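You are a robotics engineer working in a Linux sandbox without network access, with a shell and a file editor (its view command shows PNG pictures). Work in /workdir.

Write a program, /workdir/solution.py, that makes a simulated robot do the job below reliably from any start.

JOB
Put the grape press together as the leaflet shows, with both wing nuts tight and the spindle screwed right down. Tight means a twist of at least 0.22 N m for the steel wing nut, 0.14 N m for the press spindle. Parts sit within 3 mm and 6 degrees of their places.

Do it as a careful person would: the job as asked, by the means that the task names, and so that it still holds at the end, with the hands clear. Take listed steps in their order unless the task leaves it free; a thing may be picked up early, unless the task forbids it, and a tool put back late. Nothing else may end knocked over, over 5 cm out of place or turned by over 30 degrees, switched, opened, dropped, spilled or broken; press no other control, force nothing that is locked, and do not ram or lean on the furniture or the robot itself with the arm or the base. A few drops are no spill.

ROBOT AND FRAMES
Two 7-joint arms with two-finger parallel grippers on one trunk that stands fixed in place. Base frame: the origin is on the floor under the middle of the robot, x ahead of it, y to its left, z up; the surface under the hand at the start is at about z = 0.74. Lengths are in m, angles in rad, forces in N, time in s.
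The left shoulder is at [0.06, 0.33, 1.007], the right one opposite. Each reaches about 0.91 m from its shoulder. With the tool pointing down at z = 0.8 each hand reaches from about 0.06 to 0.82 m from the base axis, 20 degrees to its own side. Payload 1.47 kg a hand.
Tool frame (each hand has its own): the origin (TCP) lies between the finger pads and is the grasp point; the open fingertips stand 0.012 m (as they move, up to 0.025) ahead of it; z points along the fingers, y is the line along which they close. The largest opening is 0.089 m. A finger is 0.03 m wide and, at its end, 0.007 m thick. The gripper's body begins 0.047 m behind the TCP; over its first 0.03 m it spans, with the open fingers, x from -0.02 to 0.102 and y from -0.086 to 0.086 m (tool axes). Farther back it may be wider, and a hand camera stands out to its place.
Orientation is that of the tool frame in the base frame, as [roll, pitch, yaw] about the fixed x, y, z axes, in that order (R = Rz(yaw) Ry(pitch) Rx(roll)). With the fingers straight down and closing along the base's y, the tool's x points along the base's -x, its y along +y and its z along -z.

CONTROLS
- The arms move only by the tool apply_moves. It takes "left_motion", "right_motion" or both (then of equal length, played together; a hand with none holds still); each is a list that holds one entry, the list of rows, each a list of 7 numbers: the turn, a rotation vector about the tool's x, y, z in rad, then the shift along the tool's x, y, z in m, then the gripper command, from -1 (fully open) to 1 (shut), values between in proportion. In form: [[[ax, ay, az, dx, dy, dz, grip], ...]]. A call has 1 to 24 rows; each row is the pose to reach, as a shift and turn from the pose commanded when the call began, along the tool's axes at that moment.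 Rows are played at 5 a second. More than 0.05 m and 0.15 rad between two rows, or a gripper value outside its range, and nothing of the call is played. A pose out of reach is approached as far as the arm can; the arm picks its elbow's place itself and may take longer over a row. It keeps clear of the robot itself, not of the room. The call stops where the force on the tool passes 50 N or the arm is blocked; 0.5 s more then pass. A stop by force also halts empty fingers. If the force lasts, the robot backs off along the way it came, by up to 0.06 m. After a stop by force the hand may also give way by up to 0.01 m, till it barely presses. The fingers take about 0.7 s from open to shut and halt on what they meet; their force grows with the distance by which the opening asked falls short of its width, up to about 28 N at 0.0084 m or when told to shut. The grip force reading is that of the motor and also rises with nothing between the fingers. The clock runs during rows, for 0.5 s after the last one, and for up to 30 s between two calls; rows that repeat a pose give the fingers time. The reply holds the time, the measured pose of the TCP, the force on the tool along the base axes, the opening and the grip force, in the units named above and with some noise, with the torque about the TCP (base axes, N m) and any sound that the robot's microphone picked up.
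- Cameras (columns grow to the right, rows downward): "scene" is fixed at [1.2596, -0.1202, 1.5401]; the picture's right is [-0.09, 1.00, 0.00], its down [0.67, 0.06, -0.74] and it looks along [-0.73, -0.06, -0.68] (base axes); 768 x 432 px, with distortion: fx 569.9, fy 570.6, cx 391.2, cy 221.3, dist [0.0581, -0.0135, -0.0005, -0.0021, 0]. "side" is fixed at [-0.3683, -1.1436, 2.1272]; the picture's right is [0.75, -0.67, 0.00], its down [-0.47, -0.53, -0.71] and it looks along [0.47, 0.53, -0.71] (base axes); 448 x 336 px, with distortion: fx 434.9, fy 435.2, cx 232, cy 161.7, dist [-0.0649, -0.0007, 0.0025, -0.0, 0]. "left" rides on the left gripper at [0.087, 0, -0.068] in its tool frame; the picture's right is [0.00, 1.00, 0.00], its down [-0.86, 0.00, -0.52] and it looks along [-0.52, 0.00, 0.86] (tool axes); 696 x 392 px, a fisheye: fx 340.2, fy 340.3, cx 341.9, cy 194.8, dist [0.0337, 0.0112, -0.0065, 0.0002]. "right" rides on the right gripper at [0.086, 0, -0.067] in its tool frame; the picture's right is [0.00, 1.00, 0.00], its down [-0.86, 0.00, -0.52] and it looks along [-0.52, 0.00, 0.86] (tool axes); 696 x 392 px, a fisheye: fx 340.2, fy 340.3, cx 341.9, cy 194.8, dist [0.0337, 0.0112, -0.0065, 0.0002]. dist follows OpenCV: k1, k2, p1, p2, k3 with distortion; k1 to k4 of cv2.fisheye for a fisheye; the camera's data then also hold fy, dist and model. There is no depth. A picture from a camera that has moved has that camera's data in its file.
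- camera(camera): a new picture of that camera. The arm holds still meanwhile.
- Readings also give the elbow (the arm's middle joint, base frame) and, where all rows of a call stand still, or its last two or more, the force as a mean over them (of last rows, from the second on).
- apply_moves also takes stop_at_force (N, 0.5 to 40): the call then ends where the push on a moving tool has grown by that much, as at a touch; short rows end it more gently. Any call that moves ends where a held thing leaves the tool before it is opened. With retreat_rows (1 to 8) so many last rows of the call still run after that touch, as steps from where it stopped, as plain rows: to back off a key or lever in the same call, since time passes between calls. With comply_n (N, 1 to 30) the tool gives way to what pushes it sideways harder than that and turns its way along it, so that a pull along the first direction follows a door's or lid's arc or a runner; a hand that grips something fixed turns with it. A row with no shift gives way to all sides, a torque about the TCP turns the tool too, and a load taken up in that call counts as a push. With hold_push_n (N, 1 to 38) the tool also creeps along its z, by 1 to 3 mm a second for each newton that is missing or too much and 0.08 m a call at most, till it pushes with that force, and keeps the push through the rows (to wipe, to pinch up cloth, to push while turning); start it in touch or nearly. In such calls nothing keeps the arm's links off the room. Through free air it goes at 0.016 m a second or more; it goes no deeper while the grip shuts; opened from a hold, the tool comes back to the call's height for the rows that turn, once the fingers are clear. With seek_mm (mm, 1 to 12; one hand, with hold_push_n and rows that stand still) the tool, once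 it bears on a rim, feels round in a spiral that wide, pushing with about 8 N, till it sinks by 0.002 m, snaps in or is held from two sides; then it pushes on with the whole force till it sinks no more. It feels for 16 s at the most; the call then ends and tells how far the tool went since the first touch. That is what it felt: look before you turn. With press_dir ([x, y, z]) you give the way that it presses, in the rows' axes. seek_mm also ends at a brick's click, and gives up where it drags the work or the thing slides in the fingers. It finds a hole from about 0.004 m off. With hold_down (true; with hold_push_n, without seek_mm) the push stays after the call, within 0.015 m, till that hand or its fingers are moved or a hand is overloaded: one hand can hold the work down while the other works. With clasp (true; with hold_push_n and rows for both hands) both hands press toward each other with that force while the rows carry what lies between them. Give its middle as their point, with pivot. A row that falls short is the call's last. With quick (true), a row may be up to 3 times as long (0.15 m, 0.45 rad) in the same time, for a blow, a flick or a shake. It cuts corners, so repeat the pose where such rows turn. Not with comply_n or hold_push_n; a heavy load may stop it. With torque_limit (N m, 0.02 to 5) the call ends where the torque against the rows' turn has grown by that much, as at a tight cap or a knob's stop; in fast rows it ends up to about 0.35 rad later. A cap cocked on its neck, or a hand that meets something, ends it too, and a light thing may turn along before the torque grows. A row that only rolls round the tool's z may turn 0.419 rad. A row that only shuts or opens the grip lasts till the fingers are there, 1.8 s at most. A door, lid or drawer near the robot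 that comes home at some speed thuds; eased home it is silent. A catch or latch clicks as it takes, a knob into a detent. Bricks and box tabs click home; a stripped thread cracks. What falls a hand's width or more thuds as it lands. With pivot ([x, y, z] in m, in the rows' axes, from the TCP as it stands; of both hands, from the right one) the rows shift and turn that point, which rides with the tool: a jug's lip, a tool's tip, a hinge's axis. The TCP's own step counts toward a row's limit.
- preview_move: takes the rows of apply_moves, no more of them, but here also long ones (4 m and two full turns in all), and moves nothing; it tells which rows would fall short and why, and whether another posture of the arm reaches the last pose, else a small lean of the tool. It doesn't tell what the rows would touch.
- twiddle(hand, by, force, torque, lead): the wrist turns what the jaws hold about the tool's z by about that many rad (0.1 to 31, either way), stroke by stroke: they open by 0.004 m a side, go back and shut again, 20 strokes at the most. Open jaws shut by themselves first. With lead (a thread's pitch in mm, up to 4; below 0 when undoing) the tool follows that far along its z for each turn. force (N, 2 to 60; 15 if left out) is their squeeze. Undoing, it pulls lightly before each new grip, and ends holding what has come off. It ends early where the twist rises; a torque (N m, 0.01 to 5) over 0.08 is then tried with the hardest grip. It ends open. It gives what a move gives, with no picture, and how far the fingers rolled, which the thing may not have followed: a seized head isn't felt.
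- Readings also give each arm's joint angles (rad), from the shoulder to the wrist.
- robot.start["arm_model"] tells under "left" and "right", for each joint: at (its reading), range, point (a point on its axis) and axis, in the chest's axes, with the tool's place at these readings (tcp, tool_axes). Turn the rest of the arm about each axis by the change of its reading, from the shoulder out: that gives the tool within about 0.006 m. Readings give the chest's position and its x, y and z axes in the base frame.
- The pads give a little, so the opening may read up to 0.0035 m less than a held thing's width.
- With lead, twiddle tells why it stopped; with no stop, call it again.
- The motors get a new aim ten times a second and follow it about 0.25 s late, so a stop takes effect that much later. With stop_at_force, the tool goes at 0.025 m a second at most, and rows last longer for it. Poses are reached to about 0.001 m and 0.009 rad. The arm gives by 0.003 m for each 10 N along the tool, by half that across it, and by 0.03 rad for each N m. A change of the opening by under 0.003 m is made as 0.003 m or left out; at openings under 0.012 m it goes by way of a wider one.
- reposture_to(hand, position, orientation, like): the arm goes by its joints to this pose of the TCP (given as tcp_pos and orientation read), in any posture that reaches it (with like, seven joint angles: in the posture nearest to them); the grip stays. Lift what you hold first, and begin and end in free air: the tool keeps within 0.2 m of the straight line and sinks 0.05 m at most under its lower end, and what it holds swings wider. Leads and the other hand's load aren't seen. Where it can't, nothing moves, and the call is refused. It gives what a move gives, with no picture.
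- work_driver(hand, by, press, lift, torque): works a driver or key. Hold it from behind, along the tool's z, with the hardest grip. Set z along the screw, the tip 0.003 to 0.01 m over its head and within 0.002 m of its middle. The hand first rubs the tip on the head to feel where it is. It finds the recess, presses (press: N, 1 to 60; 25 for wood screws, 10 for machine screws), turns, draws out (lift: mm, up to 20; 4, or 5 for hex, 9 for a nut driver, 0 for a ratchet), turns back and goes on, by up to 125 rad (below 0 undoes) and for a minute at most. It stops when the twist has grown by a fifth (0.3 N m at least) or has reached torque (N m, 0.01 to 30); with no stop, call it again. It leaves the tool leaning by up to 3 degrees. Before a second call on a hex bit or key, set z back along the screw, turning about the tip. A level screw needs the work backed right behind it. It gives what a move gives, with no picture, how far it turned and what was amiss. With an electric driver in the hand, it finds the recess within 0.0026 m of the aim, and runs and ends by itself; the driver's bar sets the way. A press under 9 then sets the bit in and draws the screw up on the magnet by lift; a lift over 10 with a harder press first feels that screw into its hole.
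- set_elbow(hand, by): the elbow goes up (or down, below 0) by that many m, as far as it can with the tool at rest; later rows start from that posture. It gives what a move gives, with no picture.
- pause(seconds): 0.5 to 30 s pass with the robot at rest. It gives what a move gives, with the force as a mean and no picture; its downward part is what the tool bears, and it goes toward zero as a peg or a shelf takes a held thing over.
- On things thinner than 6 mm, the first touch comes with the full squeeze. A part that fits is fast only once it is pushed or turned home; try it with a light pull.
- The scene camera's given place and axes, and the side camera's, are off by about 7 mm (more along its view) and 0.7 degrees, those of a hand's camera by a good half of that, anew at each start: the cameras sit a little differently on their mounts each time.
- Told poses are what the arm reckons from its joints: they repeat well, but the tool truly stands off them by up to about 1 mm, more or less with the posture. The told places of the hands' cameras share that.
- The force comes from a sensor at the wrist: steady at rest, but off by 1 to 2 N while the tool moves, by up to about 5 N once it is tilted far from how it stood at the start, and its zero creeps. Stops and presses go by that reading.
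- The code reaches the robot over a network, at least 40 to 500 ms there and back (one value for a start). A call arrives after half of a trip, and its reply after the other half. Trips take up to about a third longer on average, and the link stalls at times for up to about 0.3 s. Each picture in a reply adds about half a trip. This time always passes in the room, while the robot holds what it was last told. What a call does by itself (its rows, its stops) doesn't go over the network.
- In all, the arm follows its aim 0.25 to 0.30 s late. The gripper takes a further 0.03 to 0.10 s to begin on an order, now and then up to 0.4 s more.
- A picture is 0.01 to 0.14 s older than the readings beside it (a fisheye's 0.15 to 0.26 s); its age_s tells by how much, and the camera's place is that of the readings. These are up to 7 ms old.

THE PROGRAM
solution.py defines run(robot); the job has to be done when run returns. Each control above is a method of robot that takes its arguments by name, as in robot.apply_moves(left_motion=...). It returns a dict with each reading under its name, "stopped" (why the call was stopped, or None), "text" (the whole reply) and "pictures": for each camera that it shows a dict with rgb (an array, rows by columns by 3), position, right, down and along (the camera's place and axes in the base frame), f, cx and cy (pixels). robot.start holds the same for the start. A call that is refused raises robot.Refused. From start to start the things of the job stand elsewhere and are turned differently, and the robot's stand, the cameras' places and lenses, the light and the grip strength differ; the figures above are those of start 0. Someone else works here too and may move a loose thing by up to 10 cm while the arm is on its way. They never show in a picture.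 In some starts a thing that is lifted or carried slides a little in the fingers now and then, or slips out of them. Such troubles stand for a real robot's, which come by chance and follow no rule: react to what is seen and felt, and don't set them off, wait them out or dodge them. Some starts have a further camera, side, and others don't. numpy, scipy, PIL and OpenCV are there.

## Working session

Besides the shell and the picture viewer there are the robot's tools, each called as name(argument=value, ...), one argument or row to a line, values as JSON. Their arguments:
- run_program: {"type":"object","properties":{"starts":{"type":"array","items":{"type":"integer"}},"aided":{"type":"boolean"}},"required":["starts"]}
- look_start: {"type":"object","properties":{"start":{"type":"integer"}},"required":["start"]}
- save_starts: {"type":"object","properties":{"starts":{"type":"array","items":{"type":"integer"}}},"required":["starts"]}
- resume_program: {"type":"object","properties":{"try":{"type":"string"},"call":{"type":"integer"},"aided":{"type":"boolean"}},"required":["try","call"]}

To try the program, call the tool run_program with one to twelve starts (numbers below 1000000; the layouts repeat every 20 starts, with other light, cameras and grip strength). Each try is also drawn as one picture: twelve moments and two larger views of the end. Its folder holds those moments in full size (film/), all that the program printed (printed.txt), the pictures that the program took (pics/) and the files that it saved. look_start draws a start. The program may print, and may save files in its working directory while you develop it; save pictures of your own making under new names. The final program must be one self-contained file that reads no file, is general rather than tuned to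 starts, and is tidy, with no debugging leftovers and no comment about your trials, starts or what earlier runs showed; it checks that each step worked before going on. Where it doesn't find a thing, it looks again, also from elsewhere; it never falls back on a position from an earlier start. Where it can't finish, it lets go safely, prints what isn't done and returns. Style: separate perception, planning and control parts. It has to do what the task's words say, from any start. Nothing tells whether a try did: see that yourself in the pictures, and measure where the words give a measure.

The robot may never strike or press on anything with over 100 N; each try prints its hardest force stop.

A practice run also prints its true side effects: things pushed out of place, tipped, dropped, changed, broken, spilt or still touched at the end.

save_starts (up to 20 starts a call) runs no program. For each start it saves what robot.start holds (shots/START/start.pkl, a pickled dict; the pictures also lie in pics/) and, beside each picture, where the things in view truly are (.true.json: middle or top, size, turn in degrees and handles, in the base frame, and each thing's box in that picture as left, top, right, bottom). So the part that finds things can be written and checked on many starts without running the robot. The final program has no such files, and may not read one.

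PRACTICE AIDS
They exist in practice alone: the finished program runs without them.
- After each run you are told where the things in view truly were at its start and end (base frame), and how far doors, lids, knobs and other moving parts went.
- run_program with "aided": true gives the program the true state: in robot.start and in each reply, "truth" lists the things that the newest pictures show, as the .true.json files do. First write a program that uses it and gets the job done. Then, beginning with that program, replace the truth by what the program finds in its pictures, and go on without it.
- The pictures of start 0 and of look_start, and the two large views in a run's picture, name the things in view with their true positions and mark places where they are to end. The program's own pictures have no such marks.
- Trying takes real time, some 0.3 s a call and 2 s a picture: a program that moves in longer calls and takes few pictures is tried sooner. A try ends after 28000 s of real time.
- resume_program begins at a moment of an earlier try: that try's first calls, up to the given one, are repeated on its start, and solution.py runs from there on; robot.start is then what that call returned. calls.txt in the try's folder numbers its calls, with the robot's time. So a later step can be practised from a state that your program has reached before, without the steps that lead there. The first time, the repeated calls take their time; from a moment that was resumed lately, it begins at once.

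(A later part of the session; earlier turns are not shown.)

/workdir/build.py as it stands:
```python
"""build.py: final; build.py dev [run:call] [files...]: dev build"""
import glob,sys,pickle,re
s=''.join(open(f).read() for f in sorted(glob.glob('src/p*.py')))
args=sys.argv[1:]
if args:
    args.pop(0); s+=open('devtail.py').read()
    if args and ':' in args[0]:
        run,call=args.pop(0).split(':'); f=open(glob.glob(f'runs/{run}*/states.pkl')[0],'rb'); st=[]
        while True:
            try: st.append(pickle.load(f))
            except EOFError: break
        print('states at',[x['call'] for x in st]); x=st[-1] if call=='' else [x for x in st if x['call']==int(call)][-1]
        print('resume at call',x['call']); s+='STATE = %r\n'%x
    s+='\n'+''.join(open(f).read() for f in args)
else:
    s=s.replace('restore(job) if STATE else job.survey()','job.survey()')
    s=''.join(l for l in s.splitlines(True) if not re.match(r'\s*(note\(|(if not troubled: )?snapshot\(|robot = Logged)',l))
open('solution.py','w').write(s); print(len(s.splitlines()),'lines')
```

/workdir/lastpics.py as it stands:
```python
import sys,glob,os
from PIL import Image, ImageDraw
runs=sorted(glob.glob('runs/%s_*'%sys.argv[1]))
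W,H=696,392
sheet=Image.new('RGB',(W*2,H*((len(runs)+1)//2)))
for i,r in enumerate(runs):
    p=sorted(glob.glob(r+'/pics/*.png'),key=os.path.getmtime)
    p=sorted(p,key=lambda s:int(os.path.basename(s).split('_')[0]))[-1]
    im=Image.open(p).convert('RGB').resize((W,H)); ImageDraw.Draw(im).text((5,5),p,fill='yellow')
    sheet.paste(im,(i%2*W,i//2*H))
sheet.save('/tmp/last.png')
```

```bash
cd /workdir; python3 build.py; cp solution.py final_v3.py; for f in runs/038_*/notes.txt; do echo "== $f"; awk '/take (wing|spindle)/{on=1} on' $f | grep "take \|seated?\|start thread\|lowered\|sought\|TROUBLE\|located" | cut -c1-135; done; python3 lastpics.py 038
```

```text
2324 lines
== runs/038_start218/notes.txt
  take wing nut left grip 4 cost 6.6 rating 0.73 moved [-1.802 -0.485 -0.   ] t 735.4 j3 0.4 call 280
  take wing nut left grip 0 cost 0.0 rating 0.60 moved [0.172 0.594 0.   ] t 763.1 j3 0.9 call 290
    lowered gap 0.0012 [-0.7  0.2  2.9]
    seated? 0.60 [0.021 0.218 8.218] [0.    0.    0.003]
    seated? 0.60 [ 0.051 -0.029  7.392] [0.001 0.    0.002]
    seated? 0.64 [0.304 0.039 0.777] [ 0.    -0.002  2.609]
  located wing nut 0.59 [ 0.69  -0.272  0.749] up [-0.  1. -0.] was [ 0.69  -0.272  0.749] t 975.3
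  take wing nut right grip 6 cost 10.4 rating 0.53 moved [ 0.008  0.32  -0.   ] t 988.8 j3 0.2 call 410
  take wing nut left grip 4 cost 5.9 rating 0.50 moved [-2.71   2.862 -0.   ] t 1022.6 j3 2.0 call 423
  take wing nut right grip 0 cost 0.0 rating 0.56 moved [1.162 0.162 0.   ] t 1054.3 j3 0.7 call 436
    lowered gap 0.0008 [ 0.6 -0.1  2.5]
    seated? 0.63 [0.127 0.158 7.816] [-0.001  0.     0.018]
    seated? 0.66 [0.212 0.126 7.444] [-0.001  0.001  0.02 ]
    seated? 0.61 [ 0.226 -0.104  0.555] [0.002 0.002 2.68 ]
  located spindle 0.51 [ 0.55  -0.374  0.75 ] up [-0.  1.  0.] was [ 0.55  -0.374  0.75 ] t 1253.4
  take spindle right grip 2 cost 8.2 rating 0.57 moved [0. 0. 0.] t 1268.2 j3 -0.0 call 550
  located spindle 0.58 [ 0.729 -0.182  0.75 ] up [0. 1. 0.] was [ 0.73  -0.182  0.75 ] t 1305.2
  take spindle right grip 0 cost 4.0 rating 0.61 moved [0. 0. 0.] t 1315.0 j3 0.6 call 567
    lowered gap 0.0009 [ 0.4 -0.2  1.1]
    seated? 0.60 [ 0.461 -0.795 13.055] [-0.002  0.001  3.042]
    seated? 0.63 [-0.676  0.59   7.867] [ 0.005 -0.005 -0.018]
    seated? 0.63 [-0.275  0.31  -1.821] [-0.002 -0.001  0.103]
== runs/038_start219/notes.txt
  take wing nut right grip 7 cost 10.1 rating 0.57 moved [-0.608 -0.395 -0.   ] t 774.9 j3 0.6 call 273
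  take wing nut right grip 4 cost 5.9 rating 0.63 moved [-2.529  1.411 -0.   ] t 804.8 j3 -0.0 call 284
  take wing nut right grip 0 cost 0.0 rating 0.56 moved [-2.148  1.918 -0.   ] t 835.9 j3 0.6 call 295
    lowered gap 0.0075 [-0.7  0.   0.7]
    sought gap 0.0010 [-1.99 -0.37  3.69]
    seated? 0.62 [0.313 0.098 8.91 ] [0.001 0.002 0.008]
    seated? 0.69 [-0.163  0.306  7.476] [-0.     0.     0.009]
    seated? 0.64 [0.228 0.138 0.902] [0.002 0.001 2.618]
  located wing nut 0.51 [ 0.771 -0.376  0.75 ] up [ 0.006 -1.     0.004] was [ 0.771 -0.375  0.749] t 1090.0
  take wing nut right grip 9 cost 10.7 rating 0.53 moved [ 0.141  0.18  -0.   ] t 1105.4 j3 0.3 call 416
  take wing nut right grip 4 cost 5.8 rating 0.61 moved [-3.115  1.761 -0.   ] t 1137.6 j3 -0.2 call 427
  take wing nut right grip 0 cost 0.0 rating 0.57 moved [ 0.229 -0.916 -0.   ] t 1162.8 j3 0.5 call 437
    lowered gap 0.0023 [-0.2 -0.2  0. ]
    seated? 0.62 [ 0.225 -0.301  7.937] [0.001 0.    0.011]
    seated? 0.62 [ 0.079 -0.264  7.746] [0.001 0.001 0.01 ]
    seated? 0.62 [ 0.251 -0.094  0.707] [0.002 0.003 2.651]
  located spindle 0.45 [ 0.448 -0.524  0.746] up [0.223 0.971 0.083] was [ 0.448 -0.525  0.745] t 1402.2
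  take spindle right grip 3 cost 8.5 rating 0.53 moved [0. 0. 0.] t 1416.9 j3 0.2 call 553
  located spindle 0.50 [ 0.693 -0.362  0.75 ] up [-0.  1.  0.] was [ 0.69  -0.362  0.75 ] t 1454.5
  take spindle right grip 0 cost 4.2 rating 0.61 moved [0. 0. 0.] t 1464.9 j3 0.7 call 569
    lowered gap 0.0022 [0.3 2.2 3.4]
    seated? 0.51 [ 0.104 -0.567 13.035] [ 0.002 -0.001 -0.001]
    seated? 0.59 [ 0.172 -0.175 -0.118] [0.005 0.002 0.006]
    seated? 0.64 [-0.414 -0.902 -3.445] [ 0.001 -0.004  0.14 ]
== runs/038_start222/notes.txt
  take wing nut right grip 6 cost 10.0 rating 0.43 moved [-0.218  0.839 -0.   ] t 678.4 j3 -0.1 call 270
  take wing nut left grip 4 cost 5.6 rating 0.54 moved [ 1.566  0.275 -0.   ] t 710.0 j3 2.2 call 283
TROUBLE the wing nut slipped out of the fingers call 286 
  located wing nut 0.44 [ 0.485 -0.304  0.749] up [ 0.285  0.959 -0.   ] was [ 0.484 -0.309  0.776] t 743.1
  located wing nut 0.56 [ 0.703 -0.371  0.749] up [-0.  1.  0.] was [ 0.704 -0.371  0.749] t 772.0
  take wing nut right grip 6 cost 10.7 rating 0.42 moved [-1.11  0.15 -0.  ] t 785.0 j3 0.0 call 306
  take wing nut left grip 7 cost 9.7 rating 0.53 moved [-2.235  4.002  0.   ] t 817.7 j3 0.6 call 320
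TROUBLE the fingers did not get hold of the wing nut call 322 
  located wing nut 0.50 [ 0.484 -0.121  0.749] up [0.287 0.957 0.043] was [ 0.477 -0.117  0.749] t 849.0
  take wing nut right grip 20 cost 10.9 rating 0.67 moved [-0.444 -0.395 -0.   ] t 869.3 j3 0.7 call 334
  take wing nut right grip 4 cost 5.4 rating 0.63 moved [-1.907 -1.479 -0.   ] t 893.7 j3 -0.2 call 344
  take wing nut right grip 0 cost 0.0 rating 0.59 moved [-0.994  0.944 -0.   ] t 921.2 j3 0.1 call 355
    lowered gap 0.0012 [-0.3 -0.2 -0.1]
    seated? 0.61 [0.113 0.35  7.613] [0.003 0.001 0.008]
    seated? 0.59 [0.146 0.348 7.988] [0.001 0.001 0.003]
    seated? 0.67 [0.436 0.065 2.137] [0.001 0.    2.644]
  take wing nut right grip 20 cost 11.2 rating 0.68 moved [-0.318 -0.269 -0.   ] t 1109.0 j3 0.0 call 465
  take wing nut left grip 4 cost 5.6 rating 0.65 moved [-1.422  1.428 -0.   ] t 1140.7 j3 0.5 call 477
TROUBLE the fingers did not get hold of the wing nut call 479 
  located wing nut 0.47 [ 0.729 -0.04   0.749] up [-0.286  0.958 -0.   ] was [ 0.729 -0.041  0.749] t 1172.7
  take wing nut right grip 21 cost 11.2 rating 0.53 moved [-0.366 -0.402 -0.   ] t 1186.3 j3 0.7 call 491
  take wing nut left grip 4 cost 5.6 rating 0.61 moved [-0.139  4.697 -0.   ] t 1218.3 j3 2.1 call 504
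  take wing nut right grip 0 cost 0.1 rating 0.57 moved [ 0.824 -1.088  0.   ] t 1250.6 j3 0.4 call 517
    lowered gap 0.0075 [-0.8  0.  -0.1]
    sought gap 0.0002 [-2.12 -0.31  2.9 ]
    seated? 0.56 [0.027 0.202 8.182] [-0.001  0.001  0.006]
    seated? 0.56 [0.063 0.243 8.013] [-0.     0.001  0.005]
    seated? 0.61 [0.188 0.053 0.636] [ 0.001 -0.001  2.666]
  located spindle 0.46 [ 0.584 -0.512  0.745] up [0.363 0.924 0.123] was [ 0.583 -0.512  0.746] t 1451.6
  take spindle right grip False cost 2.2 rating 0.58 moved [0. 0. 0.] t 1466.5 j3 0.1 call 632
  located spindle 0.48 [0.585 0.266 0.75 ] up [ 0.  1. -0.] was [0.584 0.264 0.75 ] t 1512.8
  take spindle left grip 0 cost 5.3 rating 0.61 moved [0. 0. 0.] t 1522.3 j3 -0.0 call 651
    lowered gap 0.0005 [-1.3 -0.2  1.5]
    seated? 0.56 [ 0.271  0.27  12.807] [-0.002  0.001  0.103]
    seated? 0.58 [-0.078 -0.919 11.933] [-0.002  0.009 -3.129]
    seated? 0.61 [-0.044 -0.353 -0.601] [0.004 0.001 0.111]
== runs/038_start226/notes.txt
  take wing nut right grip 4 cost 6.1 rating 0.74 moved [ 0.02 -0.38 -0.  ] t 735.7 j3 1.1 call 304
  take wing nut right grip 0 cost 0.0 rating 0.61 moved [-0.322  1.157 -0.   ] t 757.8 j3 0.9 call 314
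    lowered gap 0.0071 [-0.4  0.6  1. ]
    sought gap 0.0003 [0.56 0.61 5.47]
    seated? 0.63 [-0.282 -1.313  5.539] [ 0.001 -0.001  3.137]
    seated? 0.70 [-0.387  0.217  7.948] [ 0.002 -0.    -0.007]
    seated? 0.63 [-0.148  0.213  0.872] [0.001 0.003 2.631]
  located wing nut 0.54 [ 0.729 -0.295  0.749] up [0. 1. 0.] was [ 0.729 -0.295  0.749] t 974.3
  take wing nut right grip 7 cost 11.0 rating 0.59 moved [-0.825 -0.111  0.   ] t 987.2 j3 0.3 call 435
TROUBLE the wing nut slipped out of the fingers call 438 
  located wing nut 0.45 [ 0.722 -0.291  0.754] up [-0.     0.882 -0.471] was [ 0.728 -0.296  0.777] t 1011.9
  take wing nut right grip 14 cost 11.9 rating 0.43 moved [-0.56   0.197 -0.   ] t 1027.0 j3 0.3 call 449
  take wing nut left grip 4 cost 6.7 rating 0.63 moved [-1.911  2.929 -0.   ] t 1059.1 j3 1.8 call 461
  take wing nut right grip 0 cost 0.0 rating 0.59 moved [ 0.09  -0.862 -0.   ] t 1088.8 j3 0.7 call 473
    lowered gap 0.0005 [-1.7  0.9  4.3]
    seated? 0.61 [0.265 0.064 6.924] [ 0.001  0.    -0.003]
    seated? 0.61 [0.204 0.15  6.253] [0.    0.001 0.   ]
    seated? 0.62 [0.386 0.065 0.039] [ 0.001 -0.002  2.628]
  located spindle 0.49 [ 0.663 -0.479  0.759] up [ 0.142 -0.984 -0.108] was [ 0.663 -0.48   0.764] t 1275.2
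  take spindle right grip 12 cost 11.5 rating 0.58 moved [0. 0. 0.] t 1292.6 j3 0.3 call 589
  located spindle 0.48 [ 0.446 -0.115  0.75 ] up [-0.  1.  0.] was [ 0.444 -0.116  0.75 ] t 1325.6
  take spindle left grip 0 cost 4.4 rating 0.66 moved [0. 0. 0.] t 1343.7 j3 2.0 call 608
    lowered gap 0.0017 [-0.8  1.9  1.8]
    seated? 0.57 [ 1.315  0.737 13.471] [-0.007  0.004  2.942]
    seated? 0.58 [ 0.244  0.372 -2.064] [ 0.004 -0.008  3.069]
    seated? 0.69 [-0.643 -0.354  6.552] [-0.006 -0.01   3.067]
    seated? 0.62 [-0.255 -0.217 -1.854] [0.005 0.001 0.021]
== runs/038_start232/notes.txt
  take wing nut right grip 7 cost 10.8 rating 0.62 moved [-0.719 -0.355 -0.   ] t 655.7 j3 0.5 call 273
  take wing nut right grip 4 cost 6.6 rating 0.70 moved [-3.116 -2.358 -0.   ] t 685.2 j3 0.3 call 285
  take wing nut left grip 0 cost 0.0 rating 0.58 moved [ 1.087 -0.633 -0.   ] t 714.2 j3 0.3 call 297
    lowered gap 0.0055 [-0.2  0.4 -0.2]
    sought gap -0.0020 [-1.27  1.02  2.92]
    seated? 0.59 [0.065 0.093 7.504] [-0.     0.001 -0.006]
    seated? 0.62 [-0.006 -0.054  7.261] [ 0.001  0.001 -0.01 ]
    seated? 0.63 [-0.079 -0.158  0.065] [0.002 0.    2.608]
  located wing nut 0.53 [ 0.602 -0.221  0.749] up [-0.  1.  0.] was [ 0.602 -0.221  0.749] t 905.9
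  take wing nut right grip 7 cost 9.8 rating 0.59 moved [-0.21  -0.642 -0.   ] t 915.3 j3 0.7 call 415
  take wing nut right grip 4 cost 5.6 rating 0.68 moved [-1.521 -0.951 -0.   ] t 942.1 j3 1.1 call 426
  take wing nut right grip 0 cost 0.0 rating 0.62 moved [ 1.078 -0.806 -0.   ] t 966.0 j3 0.5 call 437
    lowered gap 0.0011 [ 0.4 -0.3 -0.3]
    seated? 0.64 [0.133 0.39  7.909] [0.001 0.    0.026]
    seated? 0.64 [0.245 0.106 7.809] [-0.     0.     0.026]
    seated? 0.67 [0.042 0.116 0.387] [ 0.001 -0.002  2.701]
  located spindle 0.55 [ 0.636 -0.4    0.762] up [-0.017  0.985 -0.17 ] was [ 0.636 -0.401  0.762] t 1151.0
  take spindle right grip False cost 3.3 rating 0.65 moved [0. 0. 0.] t 1171.9 j3 0.3 call 551
  located spindle 0.54 [0.67 0.18 0.75] up [0. 1. 0.] was [0.664 0.184 0.75 ] t 1214.6
  take spindle left grip 2 cost 7.5 rating 0.60 moved [0. 0. 0.] t 1230.3 j3 -0.1 call 569
  located spindle 0.51 [0.658 0.249 0.75 ] up [0. 1. 0.] was [0.658 0.25  0.75 ] t 1261.2
  take spindle right grip 0 cost 3.5 rating 0.66 moved [0. 0. 0.] t 1281.0 j3 2.2 call 588
    lowered gap 0.0006 [1.1 1.8 1.2]
    seated? 0.63 [-0.44  -0.035 12.218] [-0.001  0.     0.059]
    seated? 0.66 [-0.237 -1.422 11.826] [0.    0.001 3.12 ]
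    seated? 0.61 [-0.194 -0.795 -0.205] [ 0.003 -0.     0.08 ]
== runs/038_start237/notes.txt
  take wing nut right grip 7 cost 9.8 rating 0.55 moved [ 0.011  0.284 -0.   ] t 673.7 j3 0.6 call 271
  take wing nut right grip 4 cost 5.6 rating 0.52 moved [ 0.217  2.866 -0.   ] t 702.9 j3 0.1 call 283
  take wing nut right grip 0 cost 0.0 rating 0.53 moved [-0.554 -0.538 -0.   ] t 727.3 j3 0.6 call 294
    lowered gap 0.0015 [-1.8 -0.1  2.2]
    seated? 0.60 [-0.226 -0.009  7.339] [ 0.002  0.001 -0.005]
    seated? 0.64 [-0.19   0.422  7.234] [-0.     0.     0.004]
    seated? 0.65 [0.166 0.113 1.164] [0.001 0.002 2.604]
  located wing nut 0.53 [ 0.601 -0.366  0.749] up [-0.  1.  0.] was [ 0.601 -0.366  0.749] t 935.0
  take wing nut right grip 6 cost 10.9 rating 0.49 moved [-0.057  0.803 -0.   ] t 947.2 j3 0.3 call 416
  take wing nut right grip 4 cost 5.6 rating 0.65 moved [-1.155 -2.083  0.   ] t 971.7 j3 0.1 call 427
  take wing nut right grip 0 cost 0.0 rating 0.54 moved [ 0.2   -2.378 -0.   ] t 995.7 j3 0.2 call 438
    lowered gap 0.0072 [-0.6  0.3  0.3]
    sought gap 0.0003 [-2.3   0.58  3.17]
    seated? 0.61 [0.094 0.391 7.121] [ 0.     0.    -0.001]
    seated? 0.60 [0.301 0.219 7.182] [ 0.002  0.    -0.003]
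    seated? 0.60 [0.533 0.042 1.116] [0.002 0.002 2.582]
  located spindle 0.45 [ 0.61  -0.572  0.746] up [0.326 0.941 0.093] was [ 0.609 -0.573  0.741] t 1192.0
  take spindle right grip 6 cost 9.6 rating 0.51 moved [0. 0. 0.] t 1208.2 j3 -0.1 call 555
  located spindle 0.51 [ 0.673 -0.36   0.75 ] up [-0.  1. -0.] was [ 0.67  -0.362  0.75 ] t 1246.6
  take spindle right grip 0 cost 4.0 rating 0.60 moved [0. 0. 0.] t 1255.5 j3 0.5 call 573
    lowered gap 0.0007 [-0.6  0.3 -0.2]
    seated? 0.61 [ 0.548  0.919 13.789] [-0.003  0.005  2.937]
    seated? 0.49 [-0.062  0.428 10.874] [ 0.002  0.001 -0.047]
    seated? 0.62 [-0.808  0.276  7.744] [ 0.002 -0.005 -0.022]
    seated? 0.56 [-0.312  0.142 -2.681] [-0.002 -0.004  0.152]
```

View /tmp/last.png

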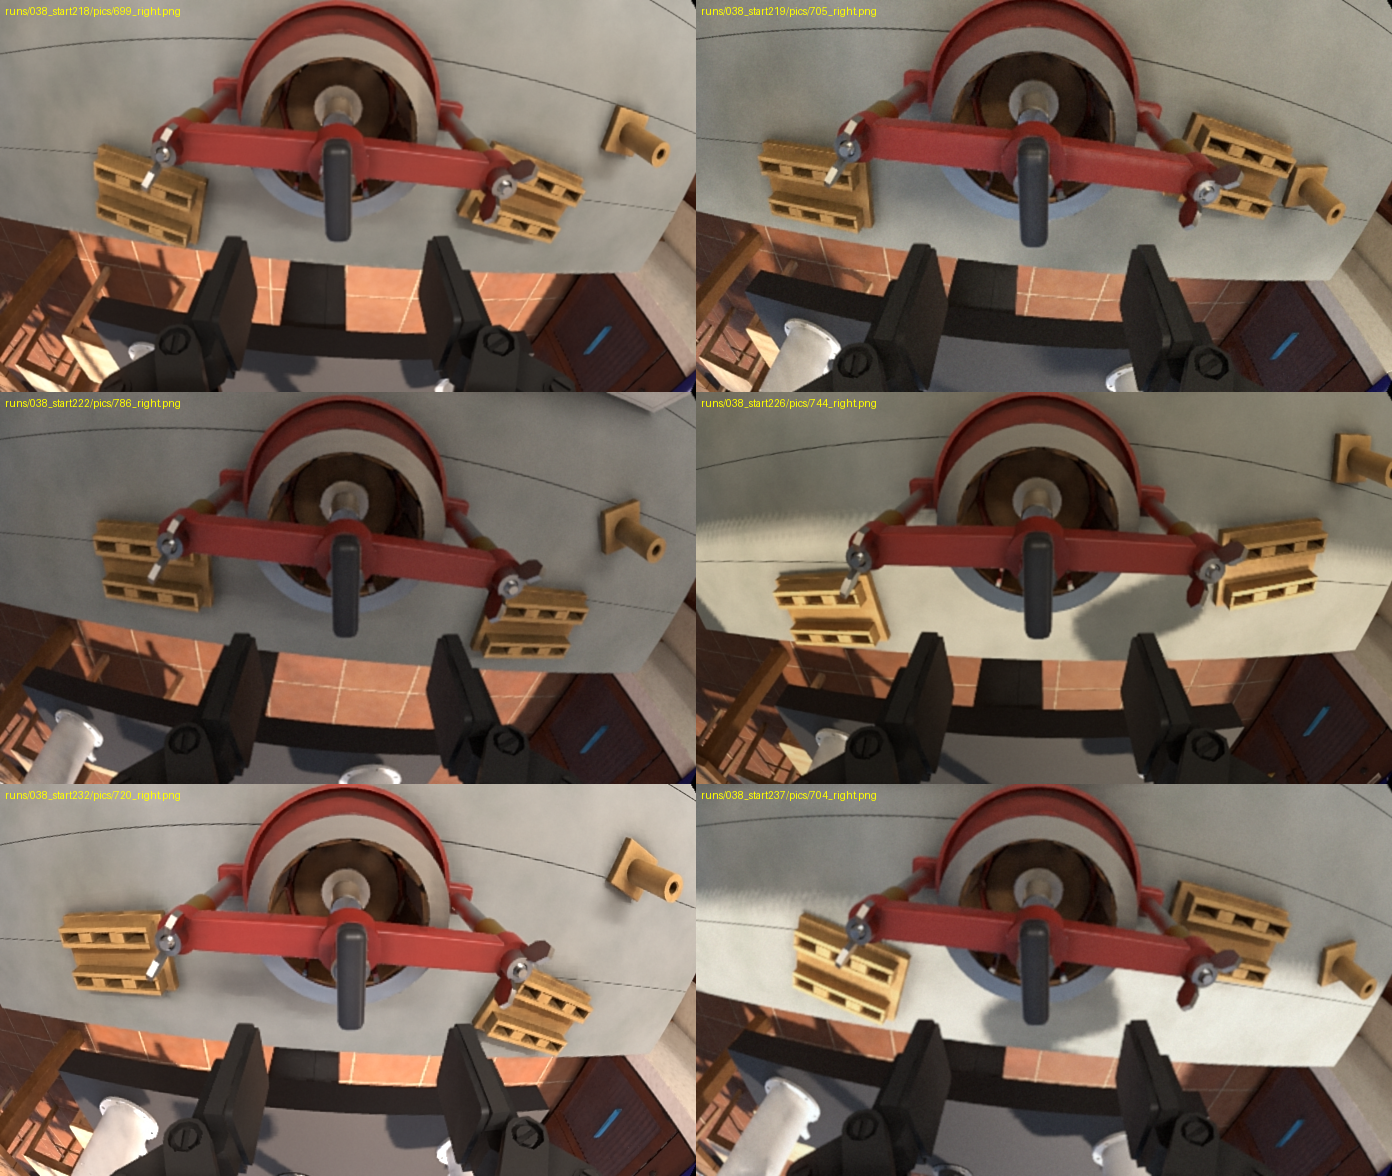

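```bash
cd /workdir && cmp solution.py final_v3.py && echo same && wc -l solution.py && python3 -m py_compile solution.py && echo compiled && ls
```

```text
same
2324 solution.py
compiled
__pycache__
ba.py
build.py
dev.py
devtail.py
drops.py
dry.py
e1.py
e2.py
e3.py
e4.py
e5.py
e6.py
e7.py
e8.py
explore_lib.py
fake.py
fault.py
fault2.py
final_v1.py
final_v2.py
final_v3.py
jt.py
last.sh
lastpics.py
lib.py
pics
r6.py
runs
s0.py
shots
skip.py
solution.py
src
start0
stats.py
strip.py
t1.py
t10.py
t11.py
t12.py
t13.py
t14.py
t15.py
t16.py
t17.py
t18.py
t19.py
t2.py
t20.py
t21.py
t22.py
t23.py
t24.py
t25.py
t26.py
t27.py
t28.py
t29.py
t3.py
t30.py
t31.py
t32.py
t33.py
t34.py
t35.py
t36.py
t37.py
t38.py
t39.py
t4.py
t40.py
t41.py
t42.py
t43.py
t44.py
t45.py
t46.py
t47.py
t48.py
t49.py
t5.py
t50.py
t51.py
t52.py
t53.py
t54.py
t55.py
t56.py
t57.py
t58.py
t59.py
t6.py
t60.py
t61.py
t62.py
t63.py
t64.py
t65.py
t66.py
t67.py
t68.py
t69.py
t7.py
t70.py
t8.py
t9.py
v
```

run_program(
  starts=[240,241,242,243,244,245],
  aided=false,
)

```text
start 240: the program ran to its end; ended at 1379 s after 631 calls; force stops 0; side effects: none; picture: runs/039_start240/film.png
truly, at the start (base frame, m): oak stave middle [0.385, 0.109, 0.796], turned -86.0 degrees; oak stave middle [0.389, 0.061, 0.796], turned -86.0 degrees; oak stave middle [0.392, 0.013, 0.796], turned -86.0 degrees; oak stave middle [0.445, 0.113, 0.796], turned -86.0 degrees; oak stave middle [0.449, 0.065, 0.796], turned -86.0 degrees; oak stave middle [0.452, 0.018, 0.796], turned -86.0 degrees; oak stave middle [0.495, -0.383, 0.796], turned -103.0 degrees; oak stave middle [0.484, -0.429, 0.796], turned -103.0 degrees; oak stave middle [0.473, -0.476, 0.796], turned -103.0 degrees; oak stave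 middle [0.554, -0.397, 0.796], turned -103.0 degrees; oak stave middle [0.543, -0.443, 0.796], turned -103.0 degrees; oak stave middle [0.531, -0.49, 0.796], turned -103.0 degrees; pressing plate middle [0.593, 0.241, 0.773], turned 109.0 degrees; basket hoop middle [0.618, 0.059, 0.748], turned -89.0 degrees; press yoke middle [0.391, -0.185, 0.751], turned -91.0 degrees; brass collar middle [0.767, -0.475, 0.755], turned -53.0 degrees
truly, at the end (base frame, m): oak stave middle [0.631, -0.185, 0.812], turned 105.0 degrees; oak stave middle [0.631, -0.215, 0.812], turned -105.0 degrees; oak stave middle [0.616, -0.241, 0.812], turned -135.0 degrees; oak stave middle [0.616, -0.159, 0.812], turned 135.0 degrees; oak stave middle [0.59, -0.144, 0.812], turned 164.0 degrees; oak stave middle [0.59, -0.256, 0.812], turned -165.0 degrees; oak stave middle [0.56, -0.256, 0.812], turned 164.0 degrees; oak stave middle [0.534, -0.241, 0.812], turned 134.0 degrees; oak stave middle [0.534, -0.159, 0.812], turned 45.0 degrees; oak stave middle [0.519, -0.215, 0.812], turned 104.0 degrees; oak stave middle [0.519, -0.185, 0.812], turned -106.0 degrees; oak stave middle [0.56, -0.144, 0.812], turned 15.0 degrees; pressing plate middle [0.574, -0.199, 0.803], turned 41.0 degrees; basket hoop middle [0.575, -0.2, 0.849], turned -68.0 degrees; press yoke middle [0.575, -0.199, 0.891], turned -90.0 degrees; brass collar middle [0.575, -0.305, 0.865], turned -23.0 degrees
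The wing nut is tightened to 0.34 N m.
The wing nut is tightened to 0.38 N m.
The spindle is tightened to 0.22 N m.
The press is put together.

start 241: the program ran to its end; ended at 1342 s after 638 calls; force stops 0; side effects: none; picture: runs/039_start241/film.png
truly, at the start (base frame, m): oak stave middle [0.551, 0.211, 0.796], turned -89.0 degrees; oak stave middle [0.552, 0.163, 0.796], turned -89.0 degrees; oak stave middle [0.553, 0.115, 0.796], turned -89.0 degrees; oak stave middle [0.611, 0.212, 0.796], turned -89.0 degrees; oak stave middle [0.612, 0.164, 0.796], turned -89.0 degrees; oak stave middle [0.613, 0.116, 0.796], turned -89.0 degrees; oak stave middle [0.542, -0.338, 0.796], turned -88.0 degrees; oak stave middle [0.544, -0.386, 0.796], turned -88.0 degrees; oak stave middle [0.545, -0.434, 0.796], turned -88.0 degrees; oak stave middle [0.602, -0.336, 0.796], turned -88.0 degrees; oak stave middle [0.604, -0.384, 0.796], turned -88.0 degrees; oak stave middle [0.605, -0.432, 0.796], turned -88.0 degrees; pressing plate middle [0.706, 0.339, 0.773], turned 159.0 degrees; basket hoop middle [0.728, 0.133, 0.748], turned 96.0 degrees; press yoke middle [0.474, -0.021, 0.751], turned 85.0 degrees; brass collar middle [0.817, -0.309, 0.755], turned 26.0 degrees
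truly, at the end (base frame, m): oak stave middle [0.66, -0.156, 0.812], turned 165.0 degrees; oak stave middle [0.716, -0.059, 0.812], turned 135.0 degrees; oak stave middle [0.731, -0.115, 0.812], turned -104.0 degrees; oak stave middle [0.619, -0.115, 0.812], turned -74.0 degrees; oak stave middle [0.634, -0.141, 0.812], turned -44.0 degrees; oak stave middle [0.66, -0.044, 0.812], turned -165.0 degrees; oak stave middle [0.619, -0.085, 0.812], turned 75.0 degrees; oak stave middle [0.69, -0.156, 0.812], turned 16.0 degrees; oak stave middle [0.69, -0.044, 0.812], turned -14.0 degrees; oak stave middle [0.731, -0.085, 0.812], turned -75.0 degrees; oak stave middle [0.634, -0.059, 0.812], turned 45.0 degrees; oak stave middle [0.716, -0.141, 0.812], turned 46.0 degrees; pressing plate middle [0.674, -0.099, 0.803], turned 134.0 degrees; basket hoop middle [0.676, -0.1, 0.849], turned 17.0 degrees; press yoke middle [0.676, -0.1, 0.891], turned 90.0 degrees; brass collar middle [0.676, -0.206, 0.865], turned 41.0 degrees
Trouble: the stave is not seen in its place
The wing nut is tightened to 0.36 N m.
The wing nut is tightened to 0.33 N m.
The spindle is tightened to 0.20 N m.
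The press is put together.

start 242: the program ran to its end; ended at 1817 s after 699 calls; force stops 0; side effects: none; picture: runs/039_start242/film.png
truly, at the start (base frame, m): oak stave middle [0.488, 0.067, 0.796], turned -90.0 degrees; oak stave middle [0.488, 0.019, 0.796], turned -90.0 degrees; oak stave middle [0.488, -0.029, 0.796], turned -90.0 degrees; oak stave middle [0.548, 0.066, 0.796], turned -90.0 degrees; oak stave middle [0.548, 0.018, 0.796], turned -90.0 degrees; oak stave middle [0.548, -0.03, 0.796], turned -90.0 degrees; oak stave middle [0.465, -0.423, 0.796], turned -87.0 degrees; oak stave middle [0.468, -0.471, 0.796], turned -87.0 degrees; oak stave middle [0.471, -0.519, 0.796], turned -87.0 degrees; oak stave middle [0.525, -0.42, 0.796], turned -87.0 degrees; oak stave middle [0.528, -0.468, 0.796], turned -87.0 degrees; oak stave middle [0.53, -0.515, 0.796], turned -87.0 degrees; pressing plate middle [0.532, 0.209, 0.773], turned 55.0 degrees; basket hoop middle [0.692, 0.051, 0.748], turned -87.0 degrees; press yoke middle [0.456, -0.235, 0.751], turned -87.0 degrees; brass collar middle [0.6, -0.352, 0.755], turned -141.0 degrees
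truly, at the end (base frame, m): oak stave middle [0.681, -0.185, 0.812], turned 105.0 degrees; oak stave middle [0.681, -0.215, 0.812], turned -105.0 degrees; oak stave middle [0.64, -0.144, 0.812], turned 165.0 degrees; oak stave middle [0.666, -0.159, 0.812], turned 135.0 degrees; oak stave middle [0.666, -0.241, 0.812], turned -135.0 degrees; oak stave middle [0.64, -0.256, 0.812], turned -166.0 degrees; oak stave middle [0.569, -0.185, 0.812], turned 75.0 degrees; oak stave middle [0.584, -0.159, 0.812], turned 45.0 degrees; oak stave middle [0.61, -0.144, 0.812], turned 16.0 degrees; oak stave middle [0.569, -0.215, 0.812], turned -74.0 degrees; oak stave middle [0.584, -0.241, 0.812], turned -45.0 degrees; oak stave middle [0.61, -0.256, 0.812], turned -15.0 degrees; pressing plate middle [0.625, -0.2, 0.803], turned 14.0 degrees; basket hoop middle [0.626, -0.201, 0.849], turned -24.0 degrees; press yoke middle [0.55, 0.233, 0.751], turned 90.0 degrees; brass collar middle [0.624, -0.306, 0.865], turned -9.0 degrees
Trouble: the yoke slipped out of the fingers
Trouble: the yoke slipped out of the fingers
Trouble: the yoke slipped out of the fingers
Trouble: the yoke slipped out of the fingers
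Giving up: the yoke could not be fitted
Not done: 1 x yoke, 2 x wing nut, 1 x spindle

start 243: the program ran to its end; ended at 3378 s after 1417 calls; force stops 0; side effects: none; picture: runs/039_start243/film.png
truly, at the start (base frame, m): oak stave middle [0.417, 0.081, 0.796], turned -90.0 degrees; oak stave middle [0.417, 0.033, 0.796], turned -90.0 degrees; oak stave middle [0.417, -0.015, 0.796], turned -90.0 degrees; oak stave middle [0.477, 0.081, 0.796], turned -90.0 degrees; oak stave middle [0.477, 0.033, 0.796], turned -90.0 degrees; oak stave middle [0.477, -0.015, 0.796], turned -90.0 degrees; oak stave middle [0.393, -0.439, 0.796], turned -89.0 degrees; oak stave middle [0.394, -0.487, 0.796], turned -89.0 degrees; oak stave middle [0.395, -0.535, 0.796], turned -89.0 degrees; oak stave middle [0.453, -0.437, 0.796], turned -89.0 degrees; oak stave middle [0.454, -0.485, 0.796], turned -89.0 degrees; oak stave middle [0.455, -0.533, 0.796], turned -89.0 degrees; pressing plate middle [0.501, 0.22, 0.773], turned 14.0 degrees; basket hoop middle [0.661, 0.138, 0.748], turned -98.0 degrees; press yoke middle [0.367, -0.197, 0.751], turned 91.0 degrees; brass collar middle [0.333, -0.502, 0.755], turned 121.0 degrees
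truly, at the end (base frame, m): oak stave middle [0.581, -0.185, 0.812], turned 105.0 degrees; oak stave middle [0.566, -0.159, 0.812], turned 135.0 degrees; oak stave middle [0.54, -0.144, 0.812], turned 165.0 degrees; oak stave middle [0.581, -0.215, 0.812], turned -105.0 degrees; oak stave middle [0.566, -0.241, 0.812], turned -135.0 degrees; oak stave middle [0.54, -0.256, 0.812], turned -165.0 degrees; oak stave middle [0.484, -0.241, 0.812], turned -45.0 degrees; oak stave middle [0.509, -0.256, 0.812], turned -15.0 degrees; oak stave middle [0.51, -0.144, 0.812], turned 15.0 degrees; oak stave middle [0.469, -0.215, 0.812], turned 104.0 degrees; oak stave middle [0.469, -0.184, 0.812], turned 75.0 degrees; oak stave middle [0.484, -0.159, 0.812], turned 45.0 degrees; pressing plate middle [0.525, -0.2, 0.803], turned 13.0 degrees; basket hoop middle [0.524, -0.2, 0.849], turned -170.0 degrees; press yoke middle [0.525, -0.199, 0.891], turned 90.0 degrees; brass collar middle [0.525, -0.306, 0.865], turned 151.0 degrees
Trouble: the stave is not seen in its place
Trouble: the wing nut slipped out of the fingers
The wing nut is tightened to 0.52 N m.
Trouble: the wing nut is not to be seen
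Trouble: the wing nut is not to be seen
Trouble: the wing nut is not to be seen
Trouble: the wing nut is not to be seen
Trouble: the wing nut is not to be seen
Trouble: the wing nut is not to be seen
Trouble: the wing nut is not to be seen
Trouble: the wing nut is not to be seen
Trouble: the wing nut is not to be seen
Trouble: the wing nut is not to be seen
Trouble: the wing nut is not to be seen
Trouble: the wing nut is not to be seen
The wing nut is tightened to 0.43 N m.
Trouble: the spindle slipped out of the fingers
The spindle is tightened to 0.20 N m.
The press is put together.

start 244: the program ran to its end; ended at 1532 s after 646 calls; force stops 0; side effects: none; picture: runs/039_start244/film.png
truly, at the start (base frame, m): oak stave middle [0.606, 0.105, 0.796], turned -125.0 degrees; oak stave middle [0.579, 0.066, 0.796], turned -125.0 degrees; oak stave middle [0.551, 0.026, 0.796], turned -125.0 degrees; oak stave middle [0.655, 0.071, 0.796], turned -125.0 degrees; oak stave middle [0.628, 0.032, 0.796], turned -125.0 degrees; oak stave middle [0.601, -0.008, 0.796], turned -125.0 degrees; oak stave middle [0.496, -0.376, 0.796], turned -95.0 degrees; oak stave middle [0.492, -0.424, 0.796], turned -95.0 degrees; oak stave middle [0.487, -0.471, 0.796], turned -95.0 degrees; oak stave middle [0.556, -0.382, 0.796], turned -95.0 degrees; oak stave middle [0.551, -0.429, 0.796], turned -95.0 degrees; oak stave middle [0.547, -0.477, 0.796], turned -95.0 degrees; pressing plate middle [0.505, 0.258, 0.773], turned 30.0 degrees; basket hoop middle [0.817, 0.179, 0.748], turned -151.0 degrees; press yoke middle [0.469, -0.168, 0.751], turned -91.0 degrees; brass collar middle [0.433, -0.529, 0.755], turned -55.0 degrees
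truly, at the end (base frame, m): oak stave middle [0.61, -0.144, 0.812], turned -165.0 degrees; oak stave middle [0.681, -0.185, 0.812], turned 106.0 degrees; oak stave middle [0.681, -0.215, 0.812], turned -105.0 degrees; oak stave middle [0.61, -0.256, 0.812], turned 165.0 degrees; oak stave middle [0.666, -0.159, 0.812], turned 135.0 degrees; oak stave middle [0.666, -0.241, 0.812], turned -135.0 degrees; oak stave middle [0.569, -0.185, 0.812], turned 75.0 degrees; oak stave middle [0.584, -0.159, 0.812], turned 44.0 degrees; oak stave middle [0.64, -0.144, 0.812], turned -15.0 degrees; oak stave middle [0.569, -0.215, 0.812], turned -75.0 degrees; oak stave middle [0.584, -0.241, 0.812], turned -45.0 degrees; oak stave middle [0.64, -0.256, 0.812], turned 16.0 degrees; pressing plate middle [0.625, -0.201, 0.803], turned -14.0 degrees; basket hoop middle [0.625, -0.2, 0.849], turned -86.0 degrees; press yoke middle [0.624, -0.2, 0.891], turned -90.0 degrees; brass collar middle [0.626, -0.094, 0.865], turned -17.0 degrees
Trouble: the plate is not where it was
The wing nut is tightened to 0.34 N m.
The wing nut is tightened to 0.34 N m.
The spindle is tightened to 0.21 N m.
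The press is put together.

start 245: the program ran to its end; ended at 1539 s after 697 calls; force stops 0; side effects: none; picture: runs/039_start245/film.png
truly, at the start (base frame, m): oak stave middle [0.438, 0.226, 0.796], turned -90.0 degrees; oak stave middle [0.438, 0.178, 0.796], turned -90.0 degrees; oak stave middle [0.438, 0.13, 0.796], turned -90.0 degrees; oak stave middle [0.498, 0.226, 0.796], turned -90.0 degrees; oak stave middle [0.498, 0.178, 0.796], turned -90.0 degrees; oak stave middle [0.498, 0.13, 0.796], turned -90.0 degrees; oak stave middle [0.469, -0.286, 0.796], turned -86.0 degrees; oak stave middle [0.472, -0.334, 0.796], turned -86.0 degrees; oak stave middle [0.475, -0.382, 0.796], turned -86.0 degrees; oak stave middle [0.529, -0.283, 0.796], turned -86.0 degrees; oak stave middle [0.532, -0.331, 0.796], turned -86.0 degrees; oak stave middle [0.535, -0.378, 0.796], turned -86.0 degrees; pressing plate middle [0.856, 0.233, 0.773], turned -13.0 degrees; basket hoop middle [0.66, 0.207, 0.748], turned -92.0 degrees; press yoke middle [0.448, -0.082, 0.751], turned -97.0 degrees; brass collar middle [0.602, -0.321, 0.755], turned 47.0 degrees
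truly, at the end (base frame, m): oak stave middle [0.681, -0.035, 0.812], turned -74.0 degrees; oak stave middle [0.665, -0.009, 0.812], turned 135.0 degrees; oak stave middle [0.681, -0.064, 0.812], turned -105.0 degrees; oak stave middle [0.61, 0.006, 0.812], turned -165.0 degrees; oak stave middle [0.64, 0.006, 0.812], turned 166.0 degrees; oak stave middle [0.666, -0.09, 0.812], turned -135.0 degrees; oak stave middle [0.569, -0.065, 0.812], turned 106.0 degrees; oak stave middle [0.569, -0.035, 0.812], turned 75.0 degrees; oak stave middle [0.64, -0.106, 0.812], turned 15.0 degrees; oak stave middle [0.584, -0.091, 0.812], turned 135.0 degrees; oak stave middle [0.61, -0.106, 0.812], turned -15.0 degrees; oak stave middle [0.584, -0.009, 0.812], turned 46.0 degrees; pressing plate middle [0.625, -0.05, 0.803], turned -27.0 degrees; basket hoop middle [0.626, -0.051, 0.849], turned -114.0 degrees; press yoke middle [0.625, -0.05, 0.891], turned -90.0 degrees; brass collar middle [0.625, 0.057, 0.865], turned 85.0 degrees
Trouble: the stave slipped out of the fingers
The wing nut is tightened to 0.37 N m.
Trouble: the wing nut slipped out of the fingers
The wing nut is tightened to 0.40 N m.
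The spindle is tightened to 0.21 N m.
The press is put together.
```

```bash
cd /workdir && ls runs/039_start242 && cat runs/039_start242/printed.txt && wc -l runs/039_start242/calls.txt && tail -n 200 runs/039_start242/calls.txt | cut -c1-200
```

```text
calls.txt
film
film.png
pics
printed.txt
solution.py
Trouble: the yoke slipped out of the fingers
Trouble: the yoke slipped out of the fingers
Trouble: the yoke slipped out of the fingers
Trouble: the yoke slipped out of the fingers
Giving up: the yoke could not be fitted
Not done: 1 x yoke, 2 x wing nut, 1 x spindle
699 runs/039_start242/calls.txt
500 1310.7 s camera
501 1315.9 s apply_moves
502 1316.2 s camera
503 1321.4 s apply_moves
504 1321.6 s camera
505 1327.1 s apply_moves
506 1327.3 s camera
507 1331.0 s apply_moves
508 1332.8 s apply_moves
509 1334.7 s apply_moves
510 1336.8 s apply_moves
511 1337.0 s camera
512 1340.7 s apply_moves
513 1342.0 s apply_moves
514 1343.4 s apply_moves
515 1349.3 s apply_moves
516 1352.4 s apply_moves
517 1352.6 s camera
518 1357.9 s apply_moves
519 1358.1 s camera
520 1363.4 s apply_moves
521 1363.5 s camera
522 1369.3 s apply_moves
523 1369.5 s camera
524 1373.3 s apply_moves
525 1374.7 s apply_moves
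526 1376.6 s apply_moves
527 1380.2 s apply_moves
528 1380.5 s camera
529 1384.1 s apply_moves
530 1385.5 s apply_moves
531 1386.8 s apply_moves
532 1392.8 s apply_moves
533 1394.8 s apply_moves
534 1395.0 s camera
535 1397.7 s apply_moves
536 1400.4 s reposture_to
537 1404.4 s apply_moves
538 1404.5 s camera
539 1409.8 s apply_moves
540 1410.0 s camera
541 1418.5 s apply_moves
542 1422.2 s apply_moves
543 1422.4 s camera
544 1426.3 s apply_moves
545 1427.6 s apply_moves
546 1429.5 s apply_moves
547 1431.7 s apply_moves
548 1431.8 s camera
549 1435.4 s apply_moves
550 1436.7 s apply_moves
551 1438.0 s apply_moves
552 1441.0 s apply_moves
553 1441.2 s camera
554 1446.4 s apply_moves
555 1446.6 s camera
556 1451.9 s apply_moves
557 1452.1 s camera
558 1460.9 s apply_moves
559 1464.7 s apply_moves
560 1464.8 s camera
561 1468.7 s apply_moves
562 1470.0 s apply_moves
563 1471.9 s apply_moves
564 1475.3 s apply_moves
565 1475.6 s camera
566 1479.0 s apply_moves
567 1480.3 s apply_moves
568 1481.6 s apply_moves
569 1485.4 s apply_moves
570 1485.6 s camera
571 1488.3 s apply_moves
572 1490.9 s reposture_to
573 1494.8 s apply_moves
574 1495.1 s camera
575 1500.3 s apply_moves
576 1500.6 s camera
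577 1509.2 s apply_moves
578 1511.7 s apply_moves
579 1511.9 s camera
580 1515.6 s apply_moves
581 1517.0 s apply_moves
582 1519.0 s apply_moves
583 1520.3 s apply_moves
584 1522.2 s apply_moves
585 1525.5 s apply_moves
586 1525.6 s camera
587 1530.9 s apply_moves
588 1531.3 s camera
589 1536.6 s apply_moves
590 1536.8 s camera
591 1542.4 s apply_moves
592 1542.6 s camera
593 1546.3 s apply_moves
594 1547.7 s apply_moves
595 1549.6 s apply_moves
596 1555.3 s apply_moves
597 1557.4 s apply_moves
598 1557.6 s camera
599 1561.3 s apply_moves
600 1562.6 s apply_moves
601 1564.0 s apply_moves
602 1567.7 s apply_moves
603 1567.9 s camera
604 1573.2 s apply_moves
605 1573.4 s camera
606 1578.7 s apply_moves
607 1578.9 s camera
608 1587.0 s apply_moves
609 1589.6 s apply_moves
610 1589.8 s camera
611 1593.5 s apply_moves
612 1594.9 s apply_moves
613 1596.7 s apply_moves
614 1599.9 s apply_moves
615 1600.2 s camera
616 1603.5 s apply_moves
617 1605.3 s apply_moves
618 1606.7 s apply_moves
619 1611.4 s apply_moves
620 1611.7 s camera
621 1614.3 s apply_moves
622 1617.0 s reposture_to
623 1621.0 s apply_moves
624 1621.2 s camera
625 1626.4 s apply_moves
626 1626.6 s camera
627 1634.9 s apply_moves
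628 1635.1 s camera
629 1638.9 s apply_moves
630 1640.2 s apply_moves
631 1642.1 s apply_moves
632 1643.7 s apply_moves
633 1645.5 s apply_moves
634 1650.5 s apply_moves
635 1650.8 s camera
636 1656.0 s apply_moves
637 1656.2 s camera
638 1661.5 s apply_moves
639 1661.7 s camera
640 1669.8 s apply_moves
641 1671.8 s apply_moves
642 1672.0 s camera
643 1675.9 s apply_moves
644 1677.2 s apply_moves
645 1679.1 s apply_moves
646 1681.2 s apply_moves
647 1681.4 s camera
648 1684.8 s apply_moves
649 1686.1 s apply_moves
650 1687.5 s apply_moves
651 1691.7 s apply_moves
652 1691.9 s camera
653 1694.5 s apply_moves
654 1697.3 s reposture_to
655 1701.2 s apply_moves
656 1701.4 s camera
657 1706.7 s apply_moves
658 1706.9 s camera
659 1712.0 s apply_moves
660 1715.9 s reposture_to
661 1722.3 s apply_moves
662 1723.7 s apply_moves
663 1723.8 s camera
664 1727.7 s apply_moves
665 1729.6 s apply_moves
666 1731.4 s apply_moves
667 1735.6 s apply_moves
668 1735.8 s camera
669 1739.4 s apply_moves
670 1740.9 s apply_moves
671 1743.0 s apply_moves
672 1746.0 s apply_moves
673 1749.2 s reposture_to
674 1754.8 s apply_moves
675 1755.0 s camera
676 1760.2 s apply_moves
677 1760.4 s camera
678 1765.7 s apply_moves
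679 1765.8 s camera
680 1772.0 s apply_moves
681 1772.2 s camera
682 1776.0 s apply_moves
683 1777.3 s apply_moves
684 1779.2 s apply_moves
685 1781.3 s apply_moves
686 1781.5 s camera
687 1785.1 s apply_moves
688 1786.5 s apply_moves
689 1787.9 s apply_moves
690 1793.7 s apply_moves
691 1796.8 s apply_moves
692 1797.0 s camera
693 1802.2 s apply_moves
694 1802.4 s camera
695 1807.7 s apply_moves
696 1807.9 s camera
697 1810.8 s apply_moves
698 1813.1 s apply_moves
699 1817.0 s reposture_to
```

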